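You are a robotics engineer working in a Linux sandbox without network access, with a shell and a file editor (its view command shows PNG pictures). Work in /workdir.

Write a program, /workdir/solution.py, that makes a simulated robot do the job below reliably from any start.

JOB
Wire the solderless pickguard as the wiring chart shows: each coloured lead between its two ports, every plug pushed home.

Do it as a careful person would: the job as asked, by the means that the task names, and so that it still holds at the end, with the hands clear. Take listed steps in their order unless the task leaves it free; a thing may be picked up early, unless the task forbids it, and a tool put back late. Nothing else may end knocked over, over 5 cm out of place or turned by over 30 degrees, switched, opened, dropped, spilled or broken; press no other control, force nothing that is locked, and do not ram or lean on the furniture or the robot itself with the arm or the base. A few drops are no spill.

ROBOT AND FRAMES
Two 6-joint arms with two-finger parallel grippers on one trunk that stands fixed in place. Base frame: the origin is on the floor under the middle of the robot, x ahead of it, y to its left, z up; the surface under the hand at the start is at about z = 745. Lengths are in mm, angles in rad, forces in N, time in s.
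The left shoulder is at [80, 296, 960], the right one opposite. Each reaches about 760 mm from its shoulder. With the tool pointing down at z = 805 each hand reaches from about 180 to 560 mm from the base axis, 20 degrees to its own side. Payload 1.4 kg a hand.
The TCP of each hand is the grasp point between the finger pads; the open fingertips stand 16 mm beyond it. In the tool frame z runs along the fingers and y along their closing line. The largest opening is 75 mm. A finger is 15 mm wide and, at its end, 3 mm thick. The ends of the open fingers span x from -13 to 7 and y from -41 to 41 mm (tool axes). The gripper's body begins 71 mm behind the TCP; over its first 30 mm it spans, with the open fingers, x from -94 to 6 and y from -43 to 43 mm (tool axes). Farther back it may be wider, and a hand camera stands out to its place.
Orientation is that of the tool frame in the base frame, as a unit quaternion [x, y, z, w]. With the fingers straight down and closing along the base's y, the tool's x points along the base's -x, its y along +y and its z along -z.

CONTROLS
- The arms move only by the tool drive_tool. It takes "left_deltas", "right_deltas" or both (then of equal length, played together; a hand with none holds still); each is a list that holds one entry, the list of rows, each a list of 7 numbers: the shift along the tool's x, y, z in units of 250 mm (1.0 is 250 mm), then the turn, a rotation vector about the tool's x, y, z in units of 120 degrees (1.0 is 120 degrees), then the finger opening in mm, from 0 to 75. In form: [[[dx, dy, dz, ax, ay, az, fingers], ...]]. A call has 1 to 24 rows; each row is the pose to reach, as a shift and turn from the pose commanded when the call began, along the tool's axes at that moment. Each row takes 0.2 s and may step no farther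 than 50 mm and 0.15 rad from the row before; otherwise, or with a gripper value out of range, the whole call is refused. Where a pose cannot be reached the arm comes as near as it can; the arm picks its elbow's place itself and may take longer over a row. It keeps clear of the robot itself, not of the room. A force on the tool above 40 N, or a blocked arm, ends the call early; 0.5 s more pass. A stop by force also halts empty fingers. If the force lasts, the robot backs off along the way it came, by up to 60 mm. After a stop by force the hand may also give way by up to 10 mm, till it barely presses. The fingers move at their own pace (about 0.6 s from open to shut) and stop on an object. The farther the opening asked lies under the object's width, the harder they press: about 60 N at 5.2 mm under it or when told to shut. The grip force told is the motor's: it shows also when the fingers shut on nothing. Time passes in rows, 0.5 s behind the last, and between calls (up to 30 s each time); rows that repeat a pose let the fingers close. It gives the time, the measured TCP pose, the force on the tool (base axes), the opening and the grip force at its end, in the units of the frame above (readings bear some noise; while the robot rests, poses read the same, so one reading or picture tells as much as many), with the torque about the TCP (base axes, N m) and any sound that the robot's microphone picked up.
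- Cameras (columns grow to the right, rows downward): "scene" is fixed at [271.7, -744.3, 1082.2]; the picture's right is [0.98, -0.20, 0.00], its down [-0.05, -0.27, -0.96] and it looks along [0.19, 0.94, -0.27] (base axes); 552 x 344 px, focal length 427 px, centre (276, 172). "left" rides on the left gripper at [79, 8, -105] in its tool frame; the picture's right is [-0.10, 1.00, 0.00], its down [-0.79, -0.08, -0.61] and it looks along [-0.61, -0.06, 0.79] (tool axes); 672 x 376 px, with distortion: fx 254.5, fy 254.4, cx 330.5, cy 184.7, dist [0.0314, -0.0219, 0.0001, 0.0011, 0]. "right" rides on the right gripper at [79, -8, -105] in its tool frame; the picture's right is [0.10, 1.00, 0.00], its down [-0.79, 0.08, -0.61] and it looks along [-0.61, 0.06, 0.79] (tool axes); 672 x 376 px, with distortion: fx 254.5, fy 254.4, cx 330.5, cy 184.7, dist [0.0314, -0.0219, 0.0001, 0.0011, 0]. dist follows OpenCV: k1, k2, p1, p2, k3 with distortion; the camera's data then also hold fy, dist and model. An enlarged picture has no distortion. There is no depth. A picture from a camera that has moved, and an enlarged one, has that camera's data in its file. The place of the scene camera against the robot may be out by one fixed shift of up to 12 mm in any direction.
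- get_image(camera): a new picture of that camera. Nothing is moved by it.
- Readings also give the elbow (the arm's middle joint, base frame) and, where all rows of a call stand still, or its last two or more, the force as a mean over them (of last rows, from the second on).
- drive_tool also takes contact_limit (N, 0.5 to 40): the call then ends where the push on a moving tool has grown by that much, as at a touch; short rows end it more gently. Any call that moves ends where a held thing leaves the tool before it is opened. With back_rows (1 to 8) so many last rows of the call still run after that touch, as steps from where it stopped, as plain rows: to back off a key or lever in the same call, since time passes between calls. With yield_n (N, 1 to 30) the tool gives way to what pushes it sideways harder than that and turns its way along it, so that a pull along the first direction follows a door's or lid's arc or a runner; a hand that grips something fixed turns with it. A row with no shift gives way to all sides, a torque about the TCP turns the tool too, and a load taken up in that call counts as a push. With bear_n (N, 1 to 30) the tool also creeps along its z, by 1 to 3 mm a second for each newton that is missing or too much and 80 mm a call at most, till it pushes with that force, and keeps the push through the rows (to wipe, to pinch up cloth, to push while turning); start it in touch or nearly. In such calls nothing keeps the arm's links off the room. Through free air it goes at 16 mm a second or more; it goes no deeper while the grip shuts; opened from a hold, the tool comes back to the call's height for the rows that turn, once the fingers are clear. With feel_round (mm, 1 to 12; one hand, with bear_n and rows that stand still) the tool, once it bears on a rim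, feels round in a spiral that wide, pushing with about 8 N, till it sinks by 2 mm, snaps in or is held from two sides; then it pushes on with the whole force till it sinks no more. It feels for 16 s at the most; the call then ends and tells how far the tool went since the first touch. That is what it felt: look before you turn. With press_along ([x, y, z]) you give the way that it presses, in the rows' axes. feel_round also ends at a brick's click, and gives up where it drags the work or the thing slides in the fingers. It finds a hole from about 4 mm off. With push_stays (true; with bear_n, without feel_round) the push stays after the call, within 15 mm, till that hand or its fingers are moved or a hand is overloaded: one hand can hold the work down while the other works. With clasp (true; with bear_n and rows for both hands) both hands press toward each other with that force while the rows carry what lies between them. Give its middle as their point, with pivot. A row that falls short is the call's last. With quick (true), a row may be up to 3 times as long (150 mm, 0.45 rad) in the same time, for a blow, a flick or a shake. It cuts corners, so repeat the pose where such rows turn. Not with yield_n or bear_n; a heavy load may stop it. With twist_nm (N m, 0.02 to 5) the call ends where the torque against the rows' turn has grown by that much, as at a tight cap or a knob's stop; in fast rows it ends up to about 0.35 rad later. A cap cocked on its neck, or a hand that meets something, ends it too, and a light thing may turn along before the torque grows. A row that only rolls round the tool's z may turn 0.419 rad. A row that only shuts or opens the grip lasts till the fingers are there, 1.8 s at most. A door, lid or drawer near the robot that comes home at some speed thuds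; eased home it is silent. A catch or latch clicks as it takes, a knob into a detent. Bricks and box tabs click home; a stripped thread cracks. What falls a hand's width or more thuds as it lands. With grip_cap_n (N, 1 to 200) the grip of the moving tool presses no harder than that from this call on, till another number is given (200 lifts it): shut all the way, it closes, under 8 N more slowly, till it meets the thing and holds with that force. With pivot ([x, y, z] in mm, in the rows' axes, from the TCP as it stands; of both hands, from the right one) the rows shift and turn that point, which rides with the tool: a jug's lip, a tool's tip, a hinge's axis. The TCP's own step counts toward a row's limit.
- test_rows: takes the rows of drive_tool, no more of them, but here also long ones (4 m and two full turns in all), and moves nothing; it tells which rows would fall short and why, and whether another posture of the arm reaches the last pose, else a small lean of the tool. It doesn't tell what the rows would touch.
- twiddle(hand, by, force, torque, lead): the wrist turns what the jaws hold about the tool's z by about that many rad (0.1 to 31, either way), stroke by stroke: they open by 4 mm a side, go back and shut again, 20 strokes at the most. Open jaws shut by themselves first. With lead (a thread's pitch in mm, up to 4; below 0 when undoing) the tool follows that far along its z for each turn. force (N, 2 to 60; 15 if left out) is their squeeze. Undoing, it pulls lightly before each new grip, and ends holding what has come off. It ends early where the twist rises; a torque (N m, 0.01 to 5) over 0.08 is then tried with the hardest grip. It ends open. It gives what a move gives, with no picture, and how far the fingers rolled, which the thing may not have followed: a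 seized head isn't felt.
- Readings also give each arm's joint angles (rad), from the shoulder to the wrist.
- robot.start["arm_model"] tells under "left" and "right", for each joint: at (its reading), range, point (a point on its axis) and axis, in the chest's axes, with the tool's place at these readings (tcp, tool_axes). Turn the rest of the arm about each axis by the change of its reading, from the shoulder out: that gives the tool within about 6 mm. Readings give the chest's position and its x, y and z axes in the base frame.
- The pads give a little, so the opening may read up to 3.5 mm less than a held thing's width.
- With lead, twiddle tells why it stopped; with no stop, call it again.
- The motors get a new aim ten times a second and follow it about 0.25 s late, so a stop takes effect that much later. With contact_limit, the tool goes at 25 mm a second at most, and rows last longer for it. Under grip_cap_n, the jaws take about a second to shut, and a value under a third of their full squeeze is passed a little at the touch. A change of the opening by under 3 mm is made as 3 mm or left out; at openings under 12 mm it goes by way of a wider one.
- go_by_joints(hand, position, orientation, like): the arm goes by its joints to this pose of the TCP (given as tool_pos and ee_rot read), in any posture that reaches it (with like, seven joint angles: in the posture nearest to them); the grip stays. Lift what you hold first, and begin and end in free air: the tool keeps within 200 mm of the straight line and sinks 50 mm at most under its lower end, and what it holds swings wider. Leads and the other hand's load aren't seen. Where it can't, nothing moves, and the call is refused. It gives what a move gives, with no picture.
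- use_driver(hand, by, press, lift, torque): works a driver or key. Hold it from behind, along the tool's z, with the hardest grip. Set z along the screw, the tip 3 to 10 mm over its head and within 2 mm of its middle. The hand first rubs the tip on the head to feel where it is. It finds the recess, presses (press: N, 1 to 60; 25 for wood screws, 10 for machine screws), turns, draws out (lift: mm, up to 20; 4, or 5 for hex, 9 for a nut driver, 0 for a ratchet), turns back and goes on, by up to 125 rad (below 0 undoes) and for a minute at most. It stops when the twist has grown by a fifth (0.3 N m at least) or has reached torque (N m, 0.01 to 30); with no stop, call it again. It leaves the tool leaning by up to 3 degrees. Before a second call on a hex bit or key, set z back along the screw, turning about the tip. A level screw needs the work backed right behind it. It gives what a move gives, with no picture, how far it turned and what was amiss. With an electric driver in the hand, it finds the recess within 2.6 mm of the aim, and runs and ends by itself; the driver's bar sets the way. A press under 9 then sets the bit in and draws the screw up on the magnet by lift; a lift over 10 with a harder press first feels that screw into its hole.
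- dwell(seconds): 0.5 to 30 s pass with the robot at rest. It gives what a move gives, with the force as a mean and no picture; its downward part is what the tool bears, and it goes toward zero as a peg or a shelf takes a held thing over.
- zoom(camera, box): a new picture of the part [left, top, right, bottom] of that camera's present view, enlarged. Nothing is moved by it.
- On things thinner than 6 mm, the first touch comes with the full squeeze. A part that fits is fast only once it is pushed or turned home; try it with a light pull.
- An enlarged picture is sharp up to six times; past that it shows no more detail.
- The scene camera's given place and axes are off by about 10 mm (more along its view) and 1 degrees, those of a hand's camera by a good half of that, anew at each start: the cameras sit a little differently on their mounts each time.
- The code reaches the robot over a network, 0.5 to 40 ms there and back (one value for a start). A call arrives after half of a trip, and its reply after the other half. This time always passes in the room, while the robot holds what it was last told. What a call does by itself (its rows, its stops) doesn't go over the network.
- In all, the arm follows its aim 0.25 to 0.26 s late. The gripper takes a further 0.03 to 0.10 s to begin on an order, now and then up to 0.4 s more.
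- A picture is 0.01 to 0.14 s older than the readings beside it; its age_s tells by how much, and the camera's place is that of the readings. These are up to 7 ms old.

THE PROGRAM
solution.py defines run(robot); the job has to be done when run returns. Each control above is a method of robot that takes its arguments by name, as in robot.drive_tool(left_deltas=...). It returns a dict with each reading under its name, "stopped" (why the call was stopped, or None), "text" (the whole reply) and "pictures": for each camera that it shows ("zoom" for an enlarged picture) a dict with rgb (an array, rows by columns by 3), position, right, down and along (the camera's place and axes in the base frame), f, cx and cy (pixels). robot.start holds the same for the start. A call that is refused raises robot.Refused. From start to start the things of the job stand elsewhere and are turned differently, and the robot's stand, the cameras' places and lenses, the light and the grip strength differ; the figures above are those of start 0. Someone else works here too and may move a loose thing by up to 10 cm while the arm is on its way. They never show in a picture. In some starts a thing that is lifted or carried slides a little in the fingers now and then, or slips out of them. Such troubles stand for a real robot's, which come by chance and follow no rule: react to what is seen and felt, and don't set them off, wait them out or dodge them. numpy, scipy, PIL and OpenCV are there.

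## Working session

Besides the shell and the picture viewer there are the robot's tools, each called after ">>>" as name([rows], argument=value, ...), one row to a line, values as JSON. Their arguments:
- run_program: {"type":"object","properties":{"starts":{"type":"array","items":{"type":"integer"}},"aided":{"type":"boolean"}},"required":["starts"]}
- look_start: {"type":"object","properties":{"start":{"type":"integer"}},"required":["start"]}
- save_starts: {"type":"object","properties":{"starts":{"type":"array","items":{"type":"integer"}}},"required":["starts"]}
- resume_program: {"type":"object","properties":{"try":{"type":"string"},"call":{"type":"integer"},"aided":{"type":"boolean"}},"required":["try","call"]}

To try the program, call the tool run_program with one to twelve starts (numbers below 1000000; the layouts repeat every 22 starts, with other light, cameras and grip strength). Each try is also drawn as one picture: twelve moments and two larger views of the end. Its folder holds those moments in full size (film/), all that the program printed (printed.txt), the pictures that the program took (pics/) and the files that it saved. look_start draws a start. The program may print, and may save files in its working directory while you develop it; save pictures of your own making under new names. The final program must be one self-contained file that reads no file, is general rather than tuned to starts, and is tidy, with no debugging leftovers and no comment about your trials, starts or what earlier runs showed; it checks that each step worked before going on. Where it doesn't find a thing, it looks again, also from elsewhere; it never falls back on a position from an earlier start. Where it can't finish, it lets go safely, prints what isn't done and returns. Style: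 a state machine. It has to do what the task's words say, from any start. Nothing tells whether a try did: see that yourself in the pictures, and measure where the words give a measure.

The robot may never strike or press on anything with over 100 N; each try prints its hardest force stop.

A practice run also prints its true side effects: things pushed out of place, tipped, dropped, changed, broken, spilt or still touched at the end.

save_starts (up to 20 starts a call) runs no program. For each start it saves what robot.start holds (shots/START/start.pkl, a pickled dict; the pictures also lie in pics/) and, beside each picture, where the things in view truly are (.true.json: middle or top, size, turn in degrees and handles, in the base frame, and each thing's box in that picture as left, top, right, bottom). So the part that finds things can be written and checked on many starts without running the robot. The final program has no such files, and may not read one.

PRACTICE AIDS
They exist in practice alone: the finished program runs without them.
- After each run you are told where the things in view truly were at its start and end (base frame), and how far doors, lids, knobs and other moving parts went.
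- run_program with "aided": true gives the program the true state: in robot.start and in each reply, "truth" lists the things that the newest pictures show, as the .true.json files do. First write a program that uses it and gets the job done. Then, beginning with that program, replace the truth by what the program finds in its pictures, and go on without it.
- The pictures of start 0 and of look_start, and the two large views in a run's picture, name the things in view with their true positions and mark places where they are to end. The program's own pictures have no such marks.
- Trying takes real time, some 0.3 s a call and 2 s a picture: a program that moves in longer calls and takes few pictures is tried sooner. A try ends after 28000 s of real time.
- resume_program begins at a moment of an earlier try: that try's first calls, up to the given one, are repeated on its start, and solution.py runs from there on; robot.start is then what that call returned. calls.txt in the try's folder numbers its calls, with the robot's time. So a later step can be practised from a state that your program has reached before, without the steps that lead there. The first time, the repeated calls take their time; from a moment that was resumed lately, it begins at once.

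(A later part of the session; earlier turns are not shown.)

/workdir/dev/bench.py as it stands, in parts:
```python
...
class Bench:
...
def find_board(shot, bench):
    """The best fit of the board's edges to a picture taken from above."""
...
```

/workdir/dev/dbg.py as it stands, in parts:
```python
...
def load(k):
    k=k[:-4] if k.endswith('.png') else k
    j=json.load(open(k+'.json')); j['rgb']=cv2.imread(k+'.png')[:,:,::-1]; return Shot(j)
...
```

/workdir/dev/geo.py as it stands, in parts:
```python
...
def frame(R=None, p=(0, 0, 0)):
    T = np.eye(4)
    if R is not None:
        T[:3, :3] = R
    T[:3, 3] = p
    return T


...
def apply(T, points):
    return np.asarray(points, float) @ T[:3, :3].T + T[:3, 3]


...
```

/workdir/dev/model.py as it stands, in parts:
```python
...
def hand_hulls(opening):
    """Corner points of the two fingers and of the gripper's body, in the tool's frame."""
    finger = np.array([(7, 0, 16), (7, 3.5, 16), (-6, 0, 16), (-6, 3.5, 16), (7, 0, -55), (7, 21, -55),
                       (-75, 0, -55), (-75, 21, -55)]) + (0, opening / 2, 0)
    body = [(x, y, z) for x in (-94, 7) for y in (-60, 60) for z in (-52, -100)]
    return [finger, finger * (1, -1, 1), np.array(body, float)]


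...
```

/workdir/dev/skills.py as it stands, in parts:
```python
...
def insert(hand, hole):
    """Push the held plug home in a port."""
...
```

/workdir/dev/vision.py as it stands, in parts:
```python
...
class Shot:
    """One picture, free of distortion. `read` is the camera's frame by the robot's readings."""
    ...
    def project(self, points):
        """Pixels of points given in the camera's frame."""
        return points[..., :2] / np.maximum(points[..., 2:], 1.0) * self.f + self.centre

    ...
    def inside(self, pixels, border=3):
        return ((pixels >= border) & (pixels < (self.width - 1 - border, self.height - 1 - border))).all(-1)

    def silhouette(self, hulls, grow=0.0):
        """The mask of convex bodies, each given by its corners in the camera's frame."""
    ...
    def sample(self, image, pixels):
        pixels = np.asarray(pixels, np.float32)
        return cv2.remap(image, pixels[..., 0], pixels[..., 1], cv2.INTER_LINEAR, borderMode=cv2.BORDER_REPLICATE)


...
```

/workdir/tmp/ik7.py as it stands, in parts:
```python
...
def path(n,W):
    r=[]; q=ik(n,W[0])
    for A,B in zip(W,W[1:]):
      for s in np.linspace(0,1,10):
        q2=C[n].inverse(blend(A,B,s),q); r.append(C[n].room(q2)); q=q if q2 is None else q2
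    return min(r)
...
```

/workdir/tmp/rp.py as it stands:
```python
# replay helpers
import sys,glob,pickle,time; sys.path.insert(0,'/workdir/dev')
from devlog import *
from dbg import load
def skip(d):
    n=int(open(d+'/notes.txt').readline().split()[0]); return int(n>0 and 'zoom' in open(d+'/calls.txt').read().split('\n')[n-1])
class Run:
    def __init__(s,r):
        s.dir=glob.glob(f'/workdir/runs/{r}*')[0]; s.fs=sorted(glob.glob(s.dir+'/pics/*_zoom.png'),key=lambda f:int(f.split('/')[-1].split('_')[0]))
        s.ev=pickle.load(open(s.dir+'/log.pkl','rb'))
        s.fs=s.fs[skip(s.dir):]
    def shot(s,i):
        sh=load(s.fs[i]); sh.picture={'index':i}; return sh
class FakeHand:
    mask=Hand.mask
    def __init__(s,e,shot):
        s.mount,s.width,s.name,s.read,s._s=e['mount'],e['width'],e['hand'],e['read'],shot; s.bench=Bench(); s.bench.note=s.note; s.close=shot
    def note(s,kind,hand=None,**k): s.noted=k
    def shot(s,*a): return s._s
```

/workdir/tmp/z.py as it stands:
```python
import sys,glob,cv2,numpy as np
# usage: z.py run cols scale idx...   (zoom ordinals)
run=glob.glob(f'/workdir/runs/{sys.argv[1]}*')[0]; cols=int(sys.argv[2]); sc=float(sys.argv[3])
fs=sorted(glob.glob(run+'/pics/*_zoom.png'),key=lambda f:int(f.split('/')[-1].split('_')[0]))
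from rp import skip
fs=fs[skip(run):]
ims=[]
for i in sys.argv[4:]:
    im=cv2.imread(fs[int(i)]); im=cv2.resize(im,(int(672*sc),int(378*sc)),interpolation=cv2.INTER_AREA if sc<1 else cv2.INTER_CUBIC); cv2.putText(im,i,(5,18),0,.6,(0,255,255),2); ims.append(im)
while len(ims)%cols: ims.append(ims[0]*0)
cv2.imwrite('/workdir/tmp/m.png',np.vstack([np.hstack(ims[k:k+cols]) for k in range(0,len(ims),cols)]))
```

View /workdir/tmp/m.png

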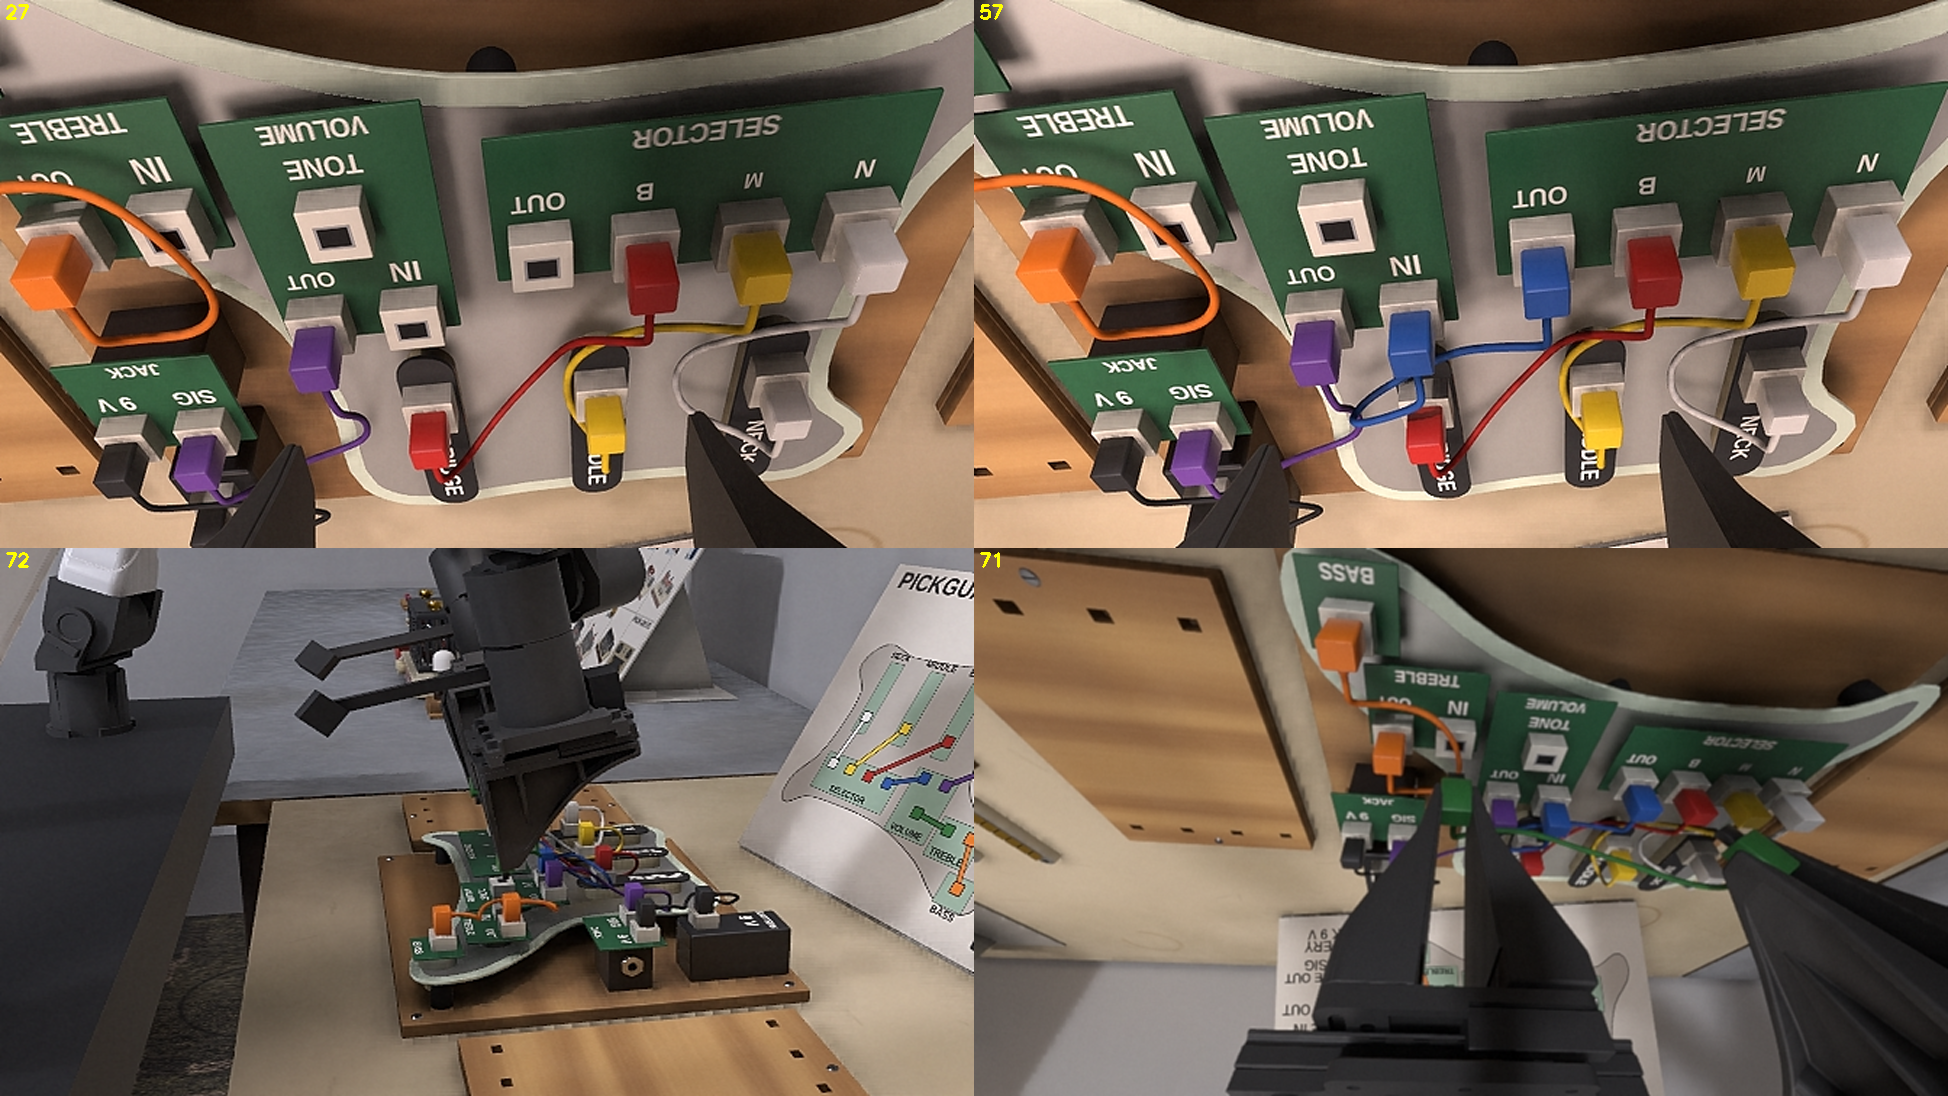

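```bash
cd /workdir && python3 tmp/z.py 021 2 1.4 2 3 4 5; cat dev/dbg.py tmp/fb.py
```

```text
from vision import *
import json,pickle,glob
np.set_printoptions(precision=2,suppress=True,linewidth=220)
def load(k):
    k=k[:-4] if k.endswith('.png') else k
    j=json.load(open(k+'.json')); j['rgb']=cv2.imread(k+'.png')[:,:,::-1]; return Shot(j)
def overlay(fit,name,sc=2):
    ims=[];o=0
    for t in fit.traces:
        im=cv2.resize(t.shot.rgb[:,:,::-1],None,fx=sc,fy=sc,interpolation=cv2.INTER_CUBIC)
        g=((fit.clear>.1)&(np.abs(fit.miss)<.9))[o:o+len(t)];o+=len(t)
        for p,k in zip(t.pixels,g): cv2.circle(im,tuple((p*sc+(sc-1)/2).round().astype(int)),1,(0,255,0) if k else (0,0,255),-1)
        ims.append(im)
    cv2.imwrite(name,np.vstack(ims))
def nominal(h):
    s=1 if h=='left' else -1
    r=unit(np.array([-.097*s,.995,0]));a=unit(np.array([-.609,-.0594*s,.791]));r=unit(r-a*(r@a))
    return frame(np.array([r,np.cross(a,r),a]).T,[79.3,7.8*s,-104.8])
import sys,time; sys.path.insert(0,'/workdir/dev')
from bench import *
from dbg import overlay
import pickle
b=Bench()
for s in range(20):
    st=pickle.load(open(f'shots/{s}/start.pkl','rb'))
    for h in ('left','right'):
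        sh=Shot(st['pictures'][h]); read=frame(Rot.from_quat(st[h+'_ee_rot']).as_matrix(),st[h+'_tool_pos']); m=inv(read)@sh.read
        sh.covered=sh.silhouette([apply(inv(m),x) for x in hand_hulls(75)],4)
        t=time.time(); f=find_board(sh,b)
        if f: B=sh.read@inv(f.camera); print(s,h,np.round(st[h+'_tool_pos']),'share %.2f'%f.share,f.count,B[:3,3].round(),np.degrees(untwist(B)[3:]).round(1),'%.1fs'%(time.time()-t))
        else: print(s,h,np.round(st[h+'_tool_pos']),None)
```

View /workdir/tmp/m.png

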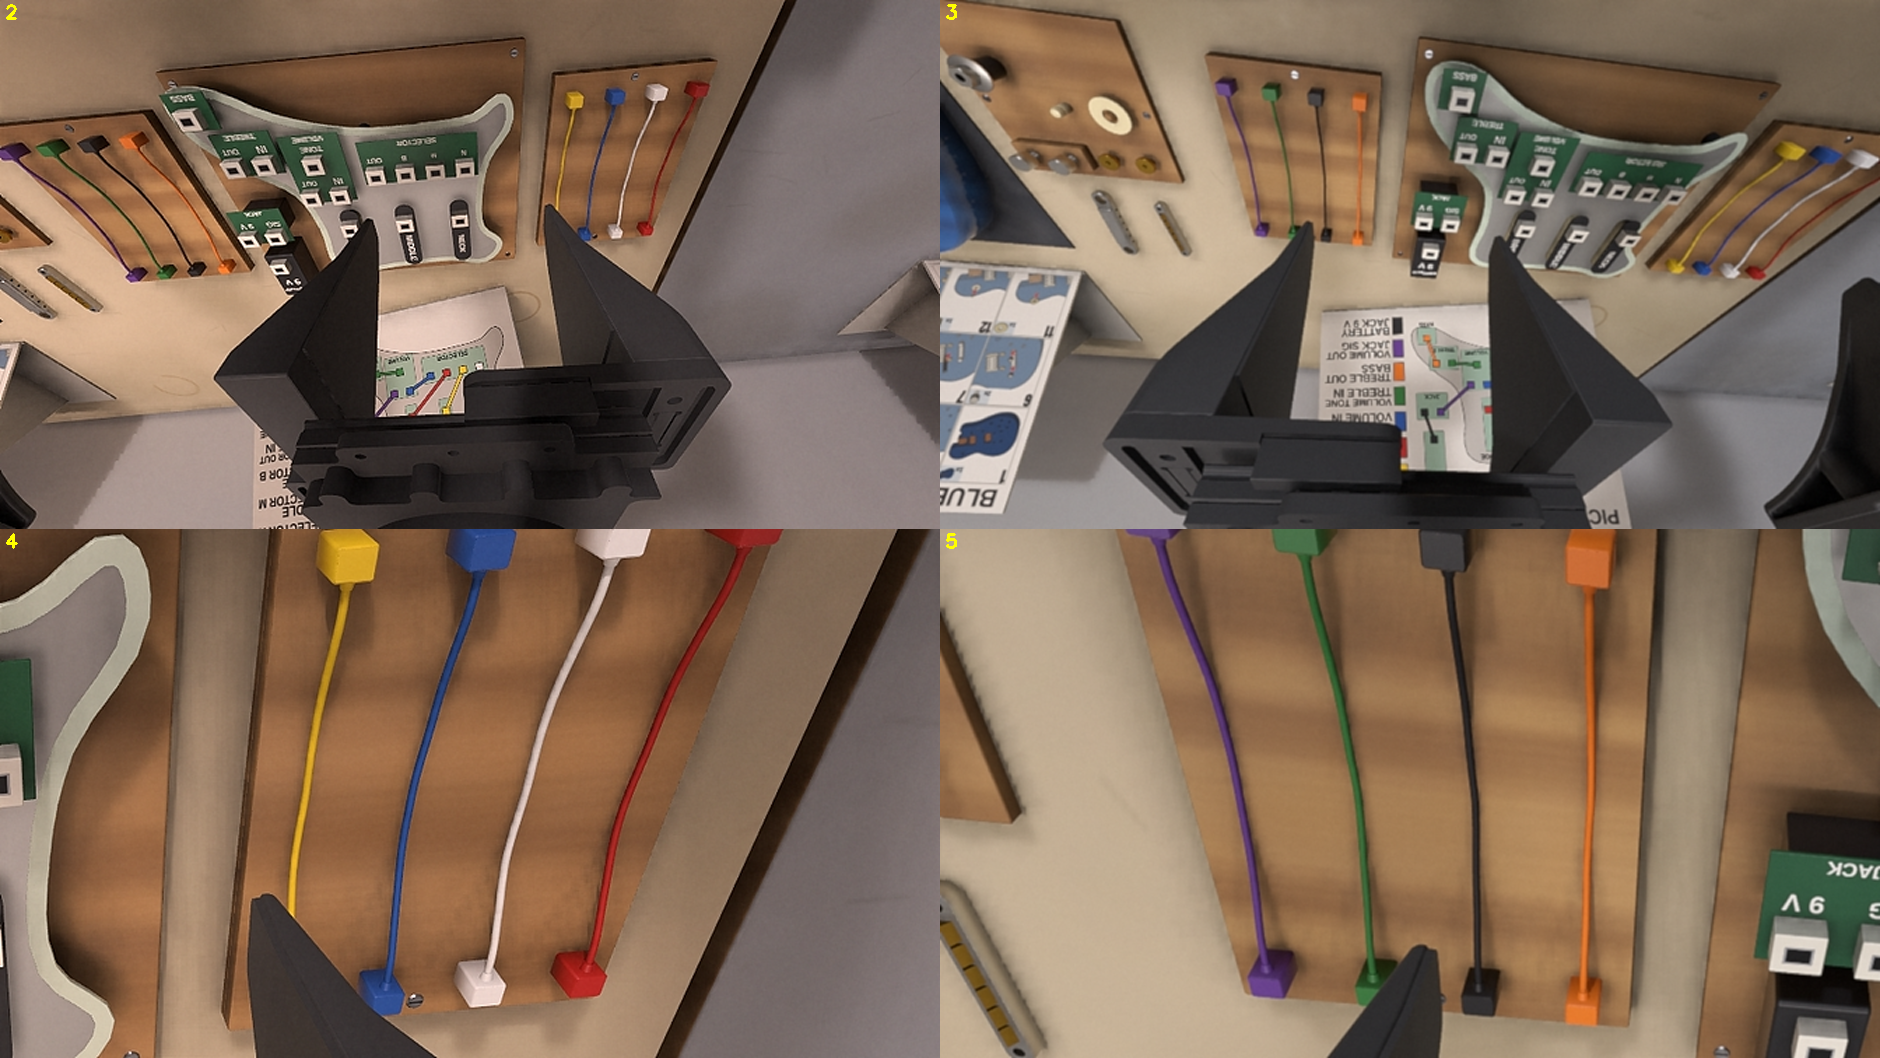

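```bash
cd /workdir && cat > tmp/col.py <<'E'
import sys,time; sys.path.insert(0,'/workdir/dev')
from bench import *
import pickle
np.set_printoptions(precision=2,suppress=True,linewidth=220)
b=Bench(); D={}; out=[]
cols="yellow blue white red orange black green purple".split()
for s in range(20):
    st=pickle.load(open(f'shots/{s}/start.pkl','rb'))
    for h in ('left','right'):
        sh=Shot(st['pictures'][h]); read=frame(Rot.from_quat(st[h+'_ee_rot']).as_matrix(),st[h+'_tool_pos']); m=inv(read)@sh.read
        sh.covered=sh.silhouette([apply(inv(m),x) for x in hand_hulls(75)],6)
        f=find_board(sh,b)
        if not f or f.share<.6: continue
        out.append((s,h,f.camera,sh.covered))
pickle.dump(out,open('tmp/startcams.pkl','wb')); print(len(out))
E
python3 tmp/col.py; cat > tmp/col2.py <<'E'
import sys,time; sys.path.insert(0,'/workdir/dev')
from bench import *
import pickle
np.set_printoptions(precision=2,suppress=True,linewidth=220)
cols="yellow blue white red orange black green purple".split(); D={}
def colour_at(sh,cam,pts):
    seen=apply(inv(cam),pts); px=sh.project(seen); ok=sh.inside(px)&(seen[:,2]>30); ok[ok]=sh.sample(sh.covered,px[ok][None])[0]==0 if ok.any() else False
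    return np.median(sh.sample(sh.smooth,px[ok][None])[0],0) if ok.mean()>.3 else None
for s,h,cam,cov in pickle.load(open('tmp/startcams.pkl','rb')):
    sh=Shot(pickle.load(open(f'shots/{s}/start.pkl','rb'))['pictures'][h]); sh.covered=cov
    white=colour_at(sh,cam,np.array([HOLES[p]+(dx,dy,0) for p in PORTS for dx,dy in((0,6.3),(0,-6.3),(5,0),(-5,0))]))
    g=np.mgrid[-2:3:2,-2:3:2,7:14:3].reshape(3,-1).T
    for c,y in zip(cols,RACK_ROWS):
        for x in(-80,80):
            v=colour_at(sh,cam,g+(x,y,14))
            if v is not None: D.setdefault(c,[]).append(v/white)
            v=colour_at(sh,cam,g+(x*.7,y+19*np.sign(262-abs(y))*np.sign(y),4))
            if v is not None: D.setdefault('wood',[]).append(v/white)
    print(s,h,white,end='; ')
print()
for c,v in D.items():
    v=np.array(v); ch=v/v.sum(1,keepdims=True); L=np.log(v.mean(1)); print(c,len(v),'rgb',np.median(v,0),'chroma',np.median(ch,0),ch.std(0),'L %.2f %.2f'%(np.median(L),L.std()),'range',ch.min(0),ch.max(0))
E
python3 tmp/col2.py
```

```text
39
0 left [229.99 211.56 196.5 ]; 0 right [210.02 202.88 193.35]; 1 left [177.59 171.2  158.81]; 2 left [174.   178.92 174.61]; 2 right [178.43 173.65 166.89]; 3 left [205.13 196.   184.59]; 3 right [225.22 210.55 190.52]; 4 left [162.51 154.51 139.97]; 4 right [211.71 193.65 179.84]; 5 left [196.28 183.45 165.77]; 5 right [162.95 151.36 134.02]; 6 left [155.91 147.   134.84]; 6 right [143.96 141.73 133.98]; 7 left [198.67 193.51 174.42]; 7 right [196.17 190.36 170.33]; 8 left [213.53 206.83 196.2 ]; 8 right [228.3  222.7  211.48]; 9 left [175.04 169.07 161.85]; 9 right [178.83 169.67 154.92]; 10 left [169.99 146.62 126.23]; 10 right [165.48 159.1  145.8 ]; 11 left [173.35 165.08 151.82]; 11 right [138.53 130.37 117.99]; 12 left [183.39 178.23 164.91]; 12 right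 [183.75 181.01 167.32]; 13 left [160.85 157.37 148.38]; 13 right [174.36 171.47 160.77]; 14 left [217.35 201.31 176.37]; 14 right [183.02 181.76 161.49]; 15 left [169.59 165.02 160.24]; 15 right [169.22 165.9  160.34]; 16 left [122.36 119.74 109.9 ]; 16 right [143.76 140.79 130.51]; 17 left [164.18 155.38 141.32]; 17 right [126.17 121.03 115.94]; 18 left [187.24 174.05 161.87]; 18 right [169.41 162.02 151.36]; 19 left [173.43 170.14 158.4 ]; 19 right [156.89 153.74 141.56]; 
yellow 64 rgb [0.99 0.82 0.19] chroma [0.49 0.41 0.09] [0.02 0.01 0.02] L -0.40 0.16 range [0.45 0.38 0.05] [0.53 0.43 0.17]
wood 419 rgb [0.74 0.57 0.41] chroma [0.43 0.33 0.24] [0.01 0.   0.01] L -0.56 0.18 range [0.36 0.31 0.19] [0.47 0.36 0.33]
blue 56 rgb [0.22 0.36 0.68] chroma [0.17 0.28 0.55] [0.01 0.   0.02] L -0.86 0.19 range [0.15 0.28 0.5 ] [0.21 0.3  0.57]
white 47 rgb [0.93 0.93 0.97] chroma [0.33 0.33 0.34] [0.01 0.   0.01] L -0.05 0.19 range [0.32 0.32 0.31] [0.35 0.34 0.35]
red 47 rgb [0.69 0.19 0.17] chroma [0.68 0.17 0.15] [0.07 0.04 0.04] L -1.03 0.26 range [0.43 0.15 0.1 ] [0.75 0.33 0.25]
orange 54 rgb [0.93 0.49 0.17] chroma [0.59 0.3  0.1 ] [0.04 0.01 0.04] L -0.62 0.25 range [0.5  0.29 0.04] [0.66 0.32 0.21]
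black 47 rgb [0.22 0.18 0.17] chroma [0.37 0.32 0.3 ] [0.03 0.01 0.02] L -1.67 0.35 range [0.33 0.31 0.25] [0.44 0.34 0.35]
green 49 rgb [0.26 0.47 0.25] chroma [0.27 0.48 0.25] [0.01 0.02 0.02] L -1.13 0.29 range [0.24 0.42 0.2 ] [0.29 0.53 0.3 ]
purple 51 rgb [0.43 0.26 0.53] chroma [0.34 0.21 0.45] [0.02 0.03 0.05] L -0.89 0.39 range [0.32 0.2  0.23] [0.44 0.34 0.47]
```

```bash
cd /workdir; ls; ls dev tmp runs; wc -l dev/*.py; cat solution.py; nproc
```

```text
dev
old
pics
runs
shots
solution.py
start0
tmp
dev:
__pycache__
bench.py
dbg.py
devlog.py
geo.py
hand.py
machine.py
model.py
pair.py
plan.py
skills.py
vision.py
xp.py

runs:
002_start1
003_start0
004_start0
005_start0
005_start8
006_start0
007_start0
008_start0
009_start0
010_start0
011_start0
012_start0
013_start0
014_start0
015_start0
016_start0
017_start0
018_start0
019_start0
020_start0
021_start0
022_start0

tmp:
a.png
b.png
col.py
col2.py
d0.png
d01.png
d02.png
d1.png
d2.png
fb.py
ik.py
ik2.py
ik3.py
ik4.py
ik5.py
ik6.py
ik7.py
ik8.py
m.png
m_left0.png
m_left1.png
m_right0.png
m_right1.png
m_scene0.png
m_scene1.png
mont.py
o.png
o786.png
ov.py
pf.py
pl.py
pl2.py
port_010.png
port_027.png
port_052.png
port_056.png
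rg.py
rp.py
sim.py
sol_seq.py
startcams.pkl
t1.py
t2.py
z.py
   86 dev/bench.py
   18 dev/dbg.py
   76 dev/devlog.py
  115 dev/geo.py
  227 dev/hand.py
  143 dev/machine.py
  176 dev/model.py
  120 dev/pair.py
   91 dev/plan.py
  187 dev/skills.py
  161 dev/vision.py
   64 dev/xp.py
 1464 total
import sys; sys.path.insert(0,'/workdir/dev')
from devlog import *
seen=set()
def hook(kind,job,state):
    if kind=='trouble': scene(job,(0,0,100),1.5); raise StopIteration
    if state is State.SEAT and all(h.plug for h in job.hands): scene(job,HOLES[job.targets[job.first]]+(0,0,40),1.6)
    if state is State.CHOOSE and job.colour and job.wired(job.colour) and job.colour not in seen:
        seen.add(job.colour); overview(job,y=np.mean([PORTS[p][1] for p in CHART[job.colour]])*.7)
def run(robot): launch(robot,hook,resume=('021',469))
2
```

```bash
cd /workdir/dev; cat geo.py model.py vision.py
```

```text
import numpy as np
import cv2
from scipy.spatial.transform import Rotation as Rot

# ---------------------------------------------------------------------------
# Frames
# ---------------------------------------------------------------------------

DEGREE = np.pi / 180


def frame(R=None, p=(0, 0, 0)):
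    T = np.eye(4)
    if R is not None:
        T[:3, :3] = R
    T[:3, 3] = p
    return T


def shift(x, y, z):
    return frame(p=(x, y, z))


def turn(axis, degrees):
    return frame(Rot.from_euler(axis, degrees, degrees=True).as_matrix())


def inv(T):
    return frame(T[:3, :3].T, -T[:3, :3].T @ T[:3, 3])


def apply(T, points):
    return np.asarray(points, float) @ T[:3, :3].T + T[:3, 3]


def twist(x):
    """The frame of a shift x[:3] and a rotation vector x[3:]."""
    return frame(Rot.from_rotvec(x[3:]).as_matrix(), x[:3])


def untwist(T):
    return np.r_[T[:3, 3], Rot.from_matrix(T[:3, :3]).as_rotvec()]


def blend(A, B, s):
    return A @ twist(untwist(inv(A) @ B) * s)


def unit(v):
    return v / np.maximum(np.linalg.norm(v, axis=-1, keepdims=True), 1e-9)


def angle(A, B):
    return float(np.degrees(np.linalg.norm(untwist(inv(A) @ B)[3:])))


class Chain:
    """The six moving joints of one arm, in the base frame."""

    def __init__(self, model, reading):
        chest = frame(np.array(reading["chest axes"]).T, reading["chest position"])
        self.used = [i for i, (lo, hi) in enumerate(model["range"]) if hi > lo]
        self.at = np.array(model["at"])[self.used]
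        self.low, self.high = np.array(model["range"])[self.used].T
        self.points = apply(chest, np.array(model["point"])[self.used])
        self.axes = unit(np.array(model["axis"])[self.used] @ chest[:3, :3].T)
        tool = Rot.from_matrix(np.array(model["tool_axes"]).T).as_matrix()
        self.tool = chest @ frame(tool, model["tcp"])
        self.cross = [np.cross(np.eye(3), a) for a in self.axes]

    def links(self, q):
        """The tool's frame, and a point and the direction of each joint's axis."""
        T, points, axes = np.eye(4), [], []
        for point, axis, K, a in zip(self.points, self.axes, self.cross, q - self.at):
            points.append(apply(T, point))
            axes.append(T[:3, :3] @ axis)
            R = np.eye(3) + np.sin(a) * K + (1 - np.cos(a)) * K @ K
            T = T @ frame(R, point - R @ point)
        return T @ self.tool, np.array(points), np.array(axes)

    def forward(self, q):
        """The tool's frame, and its Jacobian in base axes."""
        T, points, axes = self.links(q)
        return T, np.vstack([np.cross(axes, T[:3, 3] - points).T, axes.T])

    def inverse(self, goal, q):
        """The joint angles, starting from q, that come nearest to a tool frame, and whether they reach it."""
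        scale = np.array([1, 1, 1, 200, 200, 200])
        for _ in range(25):
            T, J = self.forward(q)
            miss = np.r_[goal[:3, 3] - T[:3, 3], Rot.from_matrix(goal[:3, :3] @ T[:3, :3].T).as_rotvec()] * scale
            if np.linalg.norm(miss) < 0.005:
                return q, True
            J = J * scale[:, None]
            step = np.linalg.solve(J.T @ J + 4 * np.eye(6), J.T @ miss)
            q = np.clip(q + step * min(1, 0.4 / np.abs(step).max()), self.low, self.high)
        return q, False

    def room(self, goal, q):
        """How far the joints are from their ends, and the elbow from straight, in rad; negative if out of reach."""
        q, reached = self.inverse(goal, q)
        return min(*(q - self.low), *(self.high - q), q[2] - 0.45) if reached else -1.0

    def faults(self, q):
        """How the usual faults of a soft arm shift and turn the tool, in its own axes: one column each."""
        T, points, axes = self.links(q)
        masses = [(1.2, (points[1] + points[2]) / 2, 2), (1.2, (points[2] + points[3]) / 2, 3),
                  (0.5, points[3], 4), (1.0, apply(T, (-44, 0, -110)), 6)]
        torque = sum(kg * (np.cross(at - points, (0, 0, -0.00981)) * axes).sum(1) * (np.arange(6) < carriers)
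                     for kg, at, carriers in masses)
        to_tool = np.kron(np.eye(2), T[:3, :3].T)
        J = to_tool @ np.vstack([np.cross(axes, T[:3, 3] - points).T, axes.T]) * DEGREE
        stand = to_tool @ np.block([[np.eye(3), -np.cross(np.eye(3), T[:3, 3] - (420, 0, 780))], [np.zeros((3, 3)), np.eye(3)]])
        return np.hstack([J * 1.5, J * torque * (0, 0.15, 0.25, 0.7, 1, 1), J * (q - self.at) * 0.3,
                          stand * (12, 12, 12, DEGREE, DEGREE, 3 * DEGREE), np.diag([4, 4, 4, DEGREE, DEGREE, DEGREE])])
from geo import *

# ---------------------------------------------------------------------------
# The parts, in mm. The board's frame has its origin on the bench top, midway
# between the two racks, with x along the racked leads and z up.
# ---------------------------------------------------------------------------

PORTS = {
    "SELECTOR N": (-37, 99), "SELECTOR M": (-37, 71), "SELECTOR B": (-37, 43), "SELECTOR OUT": (-37, 15),
    "NECK": (20, 90), "MIDDLE": (20, 32), "BRIDGE": (20, -26),
    "VOLUME IN": (-20, -24), "VOLUME OUT": (-20, -52), "VOLUME TONE": (-53, -38),
    "TREBLE IN": (-57, -81), "TREBLE OUT": (-57, -109), "BASS": (-101, -123),
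    "JACK SIG": (22, -106), "JACK 9V": (22, -134), "BATTERY": (64, -120),
}
CIRCUIT_BOARDS = [(-68, -26, 2, 112), (-79, -11, -65, -11), (-86, -46, -121, -69), (-120, -90, -140, -106),
                  (-9, 33, -147, -93)]
RACK_ROWS = (205, 243, 281, 319, -205, -243, -281, -319)
PORT_TOP, DECK, RACK_TOP, BASE_TOP = 57.1, 46.65, 14.0, 10.0
RACK_HOLES = {f"rack {x:+d} {y:+d}": (x, y) for y in RACK_ROWS for x in (-80, 80)}
HOLES = {**{name: np.array([*xy, PORT_TOP]) for name, xy in PORTS.items()},
         **{name: np.array([*xy, RACK_TOP]) for name, xy in RACK_HOLES.items()}}

# A plug's frame lies under its body, with x toward the cord and the nose down.
NOSE, BODY, CORD = 7.0, 17.0, 147.5
BOOT = np.array([7.5, 0.0, 12.0])

DARK, LIGHT, ANY = (0.33, 0.33, 0.33), (-0.33, -0.33, -0.33), (0.0, 0.0, 0.0)
GREEN, WHITE, WOOD = (1.0, -0.4, 0.0), (-0.7, 0.3, -0.3), (-0.6, 0.0, 1.2)
UP = np.array([0.0, 0.0, 1.0])


class Edges:
    """Points along edges. One shows where the eye is before its face `front` and behind its face `back`.

    `out` points away from the part, `round` is the edge's radius, and `colour` weighs the change of
    red, green and blue on the way out.
    """

    FIELDS = ("point", "along", "out", "front", "back", "round", "colour")

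    def __init__(self, *arrays):
        for name, array in zip(self.FIELDS, arrays):
            setattr(self, name, np.asarray(array, float))

    def __len__(self):
        return len(self.point)

    def __getitem__(self, which):
        return Edges(*(getattr(self, name)[which] for name in self.FIELDS))

    @classmethod
    def join(cls, parts):
        return cls(*(np.concatenate([getattr(part, name) for part in parts]) for name in cls.FIELDS))

    @classmethod
    def line(cls, a, b, out, colour, step, front=None, back=None, radius=0.0):
        a, b = np.array(a, float), np.array(b, float)
        n = max(1, round(np.linalg.norm(b - a) / step))
        points = a + (np.arange(n)[:, None] + 0.5) / n * (b - a)
        same = (unit(b - a), out, np.zeros(3) if front is None else front, np.zeros(3) if back is None else back)
        return cls(points, *(np.tile(v, (n, 1)) for v in same), np.full(n, radius), np.tile(colour, (n, 1)))

    @classmethod
    def rim(cls, x0, x1, y0, y1, z, colour, step, margin, side=0):
        """A level rectangle: all of it (side 0), or where its walls are hidden (1) or seen (-1)."""
        parts = []
        for a, b, out in (((x0, y0 + margin), (x0, y1 - margin), (-1, 0, 0)), ((x1, y0 + margin), (x1, y1 - margin), (1, 0, 0)),
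                          ((x0 + margin, y0), (x1 - margin, y0), (0, -1, 0)), ((x0 + margin, y1), (x1 - margin, y1), (0, 1, 0))):
            parts.append(cls.line((*a, z), (*b, z), out, colour, step, UP, side * np.array(out)))
        return cls.join(parts)

    @classmethod
    def box(cls, bounds, colour, step, radius=0.0, margin=0.7):
        """The outline of a box, from whichever side it is seen."""
        ends = np.reshape(bounds, (3, 2)) + [radius, -radius]
        parts = []
        for k in range(3):
            i, j = (k + 1) % 3, (k + 2) % 3
            for si, sj in ((0, 0), (0, 1), (1, 0), (1, 1)):
                a, b = np.zeros(3), np.zeros(3)
                a[[i, j, k]] = ends[i, si], ends[j, sj], ends[k, 0] + margin
                b[[i, j, k]] = ends[i, si], ends[j, sj], ends[k, 1] - margin
                m, n = np.eye(3)[i] * (2 * si - 1), np.eye(3)[j] * (2 * sj - 1)
                if b[k] > a[k]:
                    parts += [cls.line(a, b, m + n, colour, step, f, g, radius) for f, g in ((m, n), (n, m))]
        return cls.join(parts)

    def moved(self, T):
        R = T[:3, :3].T
        return Edges(apply(T, self.point), self.along @ R, self.out @ R, self.front @ R, self.back @ R,
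                     self.round, self.colour)

    def seen_from(self, eye):
        view = eye - self.point
        return self[((self.front * view).sum(1) >= 0) & ((self.back * view).sum(1) <= 0)]


def behind(points, eye, boxes, gap=1.5):
    """Which points have one of the boxes (rows of x0, x1, y0, y1, z0, z1) between them and the eye."""
    ray = eye - points + 1e-6
    start = (points + unit(ray) * gap)[:, None]
    t0, t1 = (boxes[:, 0::2] - start) / ray[:, None], (boxes[:, 1::2] - start) / ray[:, None]
    return (np.maximum(t0, t1).min(2) > np.maximum(np.minimum(t0, t1).max(2), 0)).any(1)


def board_model():
    """The edges of the fixed parts, and the boxes that may hide them."""
    edges, boxes = [], []
    for x, y in PORTS.values():
        boxes.append((x - 7.35, x + 7.35, y - 8.35, y + 8.35, DECK - 0.6, PORT_TOP))
        edges.append(Edges.box(boxes[-1], WHITE, 2.2, 0.6))
        edges.append(Edges.rim(x - 2.7, x + 2.7, y - 4.03, y + 4.03, PORT_TOP + 0.2, DARK, 0.9, 0.7))
    for x, y in RACK_HOLES.values():
        edges.append(Edges.rim(x - 3.25, x + 3.25, y - 4.75, y + 4.75, RACK_TOP, DARK, 1.2, 1.0))
    for outline in CIRCUIT_BOARDS:
        boxes.append((*outline, DECK - 1.6, DECK))
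        edges.append(Edges.box(boxes[-1], GREEN, 3.5, margin=1.5))
    for name in ("NECK", "MIDDLE", "BRIDGE"):
        y = PORTS[name][1]
        boxes.append((5, 79, y - 9, y + 9, DECK - 12, DECK))
        for s, x in ((-1, 10.8), (1, 73.2)):
            edges.append(Edges.line((11, y + 10 * s, DECK), (73, y + 10 * s, DECK), (0, s, 0), DARK, 4, UP, (0, s, 0)))
            for a in np.linspace(-1.3, 1.3, 8):
                out = np.array([s * np.cos(a), np.sin(a), 0])
                mid, half = (x, y, DECK) + 10 * out, np.cross(UP, out)
                edges.append(Edges.line(mid - half, mid + half, out, DARK, 4, UP, out))
    boxes.append((52, 117, -137, -103, BASE_TOP, DECK))
    edges.append(Edges.box(boxes[-1], DARK, 4, 1.0))
    for outline, top in (((-130, 122, -160, 160), BASE_TOP), ((-100, 100, 188, 336), RACK_TOP),
                         ((-100, 100, -336, -188), RACK_TOP)):
        boxes.append((*outline, 0, top))
        edges += [Edges.rim(*outline, top, WOOD, 4, 3, 1), Edges.rim(*outline, top, LIGHT, 4, 3, -1)]
    boxes += [(-75, 92, -68, 118, 31, 34), (-5, 29, -137, -103, BASE_TOP, DECK - 2)]
    return Edges.join(edges), np.array(boxes, float)


def finger_edges(opening):
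    """The outline of the fingertips as the hand's camera sees it, in the tool's frame."""
    parts = []
    for s in (-1, 1):
        y = s * opening / 2
        parts += [Edges.line((5, y, 16), (-4, y, 16), (0, -s, 0), DARK, 0.8),
                  Edges.line((-7, y + s * 0.1, 14), (-25, y + s * 0.1, -5), (0, -s, 0), DARK, 2),
                  Edges.line((6, y + s * 3.45, 13), (6, y + s * 7.1, -8), (0, s, 0), DARK, 1.2),
                  Edges.line((6.5, y + s * 0.7, 15.5), (6.5, y + s * 2.3, 15.5), (1, 0, 1), DARK, 0.25)]
    return Edges.join(parts)


def hand_hulls(opening):
    """Corner points of the two fingers and of the gripper's body, in the tool's frame."""
    finger = np.array([(7, 0, 16), (7, 3.5, 16), (-6, 0, 16), (-6, 3.5, 16), (7, 0, -55), (7, 21, -55),
                       (-75, 0, -55), (-75, 21, -55)]) + (0, opening / 2, 0)
    body = [(x, y, z) for x in (-94, 7) for y in (-60, 60) for z in (-52, -100)]
    return [finger, finger * (1, -1, 1), np.array(body, float)]


PLUG_BODY = Edges.join([Edges.box((-5, 5, -6, 6, 0, BODY - 0.2), ANY, 0.45, 1.0, 0.2),
                        Edges.rim(-4.45, 4.45, -5.45, 5.45, BODY, ANY, 0.45, 0.6, -1)])
PLUG_NOSE = Edges.box((-2, 2, -3.5, 3.5, -NOSE, 0), ANY, 0.25, 0.4, 0.3)


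def standing_plug(eye):
    """The edges that show of a plug whose nose is in a hole."""
    return PLUG_BODY.seen_from(eye)


def free_plug(eye):
    nose = PLUG_NOSE.seen_from(eye)
    hidden = behind(nose.point, eye, np.array([(-4.8, 4.8, -5.8, 5.8, 0, BODY)]), 0.1)
    return Edges.join([standing_plug(eye), nose[~hidden]])


def held_plug(eye):
    """The edges that show of a plug between the pads."""
    edges = free_plug(eye)
    return edges[(np.abs(edges.point[:, 1]) < 4.3) | (edges.point[:, 2] < 2)]
from model import *

# ---------------------------------------------------------------------------
# Pictures, and fitting known edges to them
# ---------------------------------------------------------------------------


class Shot:
    """One picture, free of distortion. `read` is the camera's frame by the robot's readings."""

    def __init__(self, picture):
        self.rgb = np.ascontiguousarray(picture["rgb"])
        self.f = float(picture["f"])
        self.centre = np.array([picture["cx"], picture["cy"]]) - 0.5
        if picture.get("dist") is not None:
            K = np.array([[self.f, 0, self.centre[0]], [0, self.f, self.centre[1]], [0, 0, 1]])
            self.rgb = cv2.undistort(self.rgb, K, np.array(picture["dist"], float))
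        axes = np.array([picture["right"], picture["down"], picture["along"]]).T
        self.read = frame(Rot.from_matrix(axes).as_matrix(), picture["position"])
        self.height, self.width = self.rgb.shape[:2]
        self.smooth = cv2.GaussianBlur(self.rgb.astype(np.float32), (0, 0), 0.7)
        self.covered = np.zeros((self.height, self.width), np.uint8)
        self.known_slopes = {}

    def slopes(self, step):
        """The change of colour along the columns and the rows, over about so many pixels."""
        if step not in self.known_slopes:
            image = cv2.GaussianBlur(self.smooth, (0, 0), 0.7 * step)
            self.known_slopes[step] = [cv2.Sobel(image, -1, *d) * float(0.5 + 0.5 * step) for d in ((1, 0), (0, 1))]
        return self.known_slopes[step]

    def project(self, points):
        """Pixels of points given in the camera's frame."""
        return points[..., :2] / np.maximum(points[..., 2:], 1.0) * self.f + self.centre

    def rays(self, pixels):
        flat = (np.asarray(pixels, float) - self.centre) / self.f
        return np.concatenate([flat, np.ones_like(flat[..., :1])], -1)

    def inside(self, pixels, border=3):
        return ((pixels >= border) & (pixels < (self.width - 1 - border, self.height - 1 - border))).all(-1)

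    def silhouette(self, hulls, grow=0.0):
        """The mask of convex bodies, each given by its corners in the camera's frame."""
        mask = np.zeros_like(self.covered)
        for hull in hulls:
            corners = cv2.convexHull(np.round(self.project(hull) * 8).clip(-2e5, 2e5).astype(np.int32))
            cv2.fillConvexPoly(mask, corners, 1, shift=3)
            if grow >= 1:
                cv2.polylines(mask, [corners], True, 1, int(2 * grow), shift=3)
        return mask

    def sample(self, image, pixels):
        pixels = np.asarray(pixels, np.float32)
        return cv2.remap(image, pixels[..., 0], pixels[..., 1], cv2.INTER_LINEAR, borderMode=cv2.BORDER_REPLICATE)


class Trace:
    """Edges as they should lie in a picture whose camera has the given frame among them."""

    def __init__(self, shot, edges, camera):
        edges = edges.moved(inv(camera))
        pixels = shot.project(edges.point)
        keep = (edges.point[:, 2] > 20) & shot.inside(pixels)
        at = np.round(pixels[keep]).astype(int)
        keep[keep] = shot.covered[at[:, 1], at[:, 0]] == 0
        self.shot, self.edges, pixels = shot, edges[keep], pixels[keep]
        point = self.edges.point
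        along = unit(shot.project(point + 0.1 * self.edges.along) - pixels)
        normal = along[:, ::-1] * (1, -1)
        outward = ((shot.project(point + 0.1 * self.edges.out) - pixels) * normal).sum(1, keepdims=True)
        self.normal = normal * np.where(outward < 0, -1, 1)
        scale = shot.f / point[:, 2:]
        self.pixels = pixels + self.normal * self.edges.round[:, None] * scale
        pull = np.c_[self.normal, -(self.normal * point[:, :2]).sum(1) / point[:, 2]] * scale
        self.slope = np.c_[-pull, np.cross(pull, point)]

    def __len__(self):
        return len(self.pixels)

    def search(self, reach):
        """How far out the picture's edge lies at each point, in pixels, and how clear it is (0 to 1)."""
        steps = np.arange(-reach - 1, reach + 1.01, 0.5)
        across = self.pixels[:, None] + self.normal[:, None] * steps[:, None]
        side = self.normal[:, None, ::-1] * (1, -1)
        profile = sum(self.shot.sample(self.shot.smooth, across + k * side) for k in (-1, 0, 1)) / 3
        change = profile[:, 2:] - profile[:, :-2]
        colour = self.edges.colour[:, None]
        score = np.where(colour.any(2), (change * colour).sum(2), np.linalg.norm(change, axis=2) / 1.7)
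        steps, rows = steps[1:-1], np.arange(len(self))
        best = (score * np.exp(-0.5 * (steps / reach) ** 2))[:, 1:-1].argmax(1) + 1
        for _ in range(2):
            best = np.clip(best + (score[rows, best + 1] > score[rows, best]) * 1
                           - (score[rows, best - 1] > score[rows, best]), 1, len(steps) - 2)
        a, b, c = (score[rows, best + k] for k in (-1, 0, 1))
        peak = (b >= a) & (b >= c)
        offset = steps[best] + peak * 0.25 * (a - c) / np.minimum(a - 2 * b + c, -1e-6)
        return offset, peak * np.clip((b - 2.5) / 10, 0, 1)

    def match(self, reach, step):
        """How well the edges can be laid on the picture's by a shift of up to `reach` pixels, and that shift."""
        gx, gy = self.shot.slopes(step)
        some = slice(None, None, len(self) // 400 + 1)
        shifts = np.mgrid[-reach:reach + 0.1:step, -reach:reach + 0.1:step].reshape(2, -1).T
        at = self.pixels[some] + shifts[:, None]
        normal, colour = self.normal[some].astype(np.float32), self.edges.colour[some].astype(np.float32)
        change = self.shot.sample(gx, at) * normal[:, :1] + self.shot.sample(gy, at) * normal[:, 1:]
        score = np.where(colour.any(1), (change * colour).sum(2), np.linalg.norm(change, axis=2) / 1.7)
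        score = np.tanh(score / 60).mean(1)
        return score.max(), shifts[score.argmax()]

    def best_shift(self, reach):
        return self.match(reach, max(1.0, reach / 14))[1]


def doubt(pivot, mm, degrees):
    """The information of a camera frame that is known to `mm` at the frame `pivot` and to `degrees` about it."""
    back = inv(pivot)
    R, p = back[:3, :3], back[:3, 3]
    A = np.block([[R, np.cross(np.eye(3), p) @ R], [np.zeros((3, 3)), R]])
    sigma = np.r_[np.broadcast_to(mm, 3), np.radians(np.broadcast_to(degrees, 3))]
    return A.T @ (A / sigma[:, None] ** 2)


class Fit:
    """The camera frame that lays edges(eye) on the pictures, near a prior frame with the given information."""

    def __init__(self, shots, edges, prior, information, reaches, start=None):
        self.camera = prior if start is None else start
        self.good, self.count, self.information = 0.0, 0, information
        for reach in reaches:
            visible = edges(self.camera[:3, 3])
            traces = [t for t in (Trace(shot, visible, self.camera) for shot in shots) if len(t)]
            if not traces:
                break
            offset, clear = np.hstack([trace.search(reach) for trace in traces])
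            slope = np.vstack([trace.slope for trace in traces])
            pull = information @ untwist(inv(self.camera) @ prior)
            step = np.zeros(6)
            for width in (1.0, 0.7, 0.5, 0.4, 0.33, 0.33):
                miss = offset - slope @ step
                weight = clear / (1 + (miss / (width * reach)) ** 2) ** 2
                self.information = (slope.T * weight) @ slope + information
                step = np.linalg.solve(self.information, (slope.T * weight) @ offset + pull)
            self.camera = self.camera @ twist(step)
            self.good, self.count = float(((clear > 0.1) & (np.abs(miss) < 0.9)).sum()), len(miss)
            self.traces, self.miss, self.clear = traces, miss, clear

    @property
    def share(self):
        return self.good / max(self.count, 1)

    def spread(self, point):
        """How unsure the place of a point (given in the camera's frame) is, in mm."""
        A = np.c_[np.eye(3), -np.cross(np.eye(3), point)]
        return float(np.sqrt(np.trace(A @ np.linalg.solve(self.information, A.T))))


def slid(camera, shot, pixels, depth):
    """The camera frame, moved so that things at that depth shift by so many pixels."""
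    return camera @ shift(*(-np.asarray(pixels) * depth / shot.f), 0)
```

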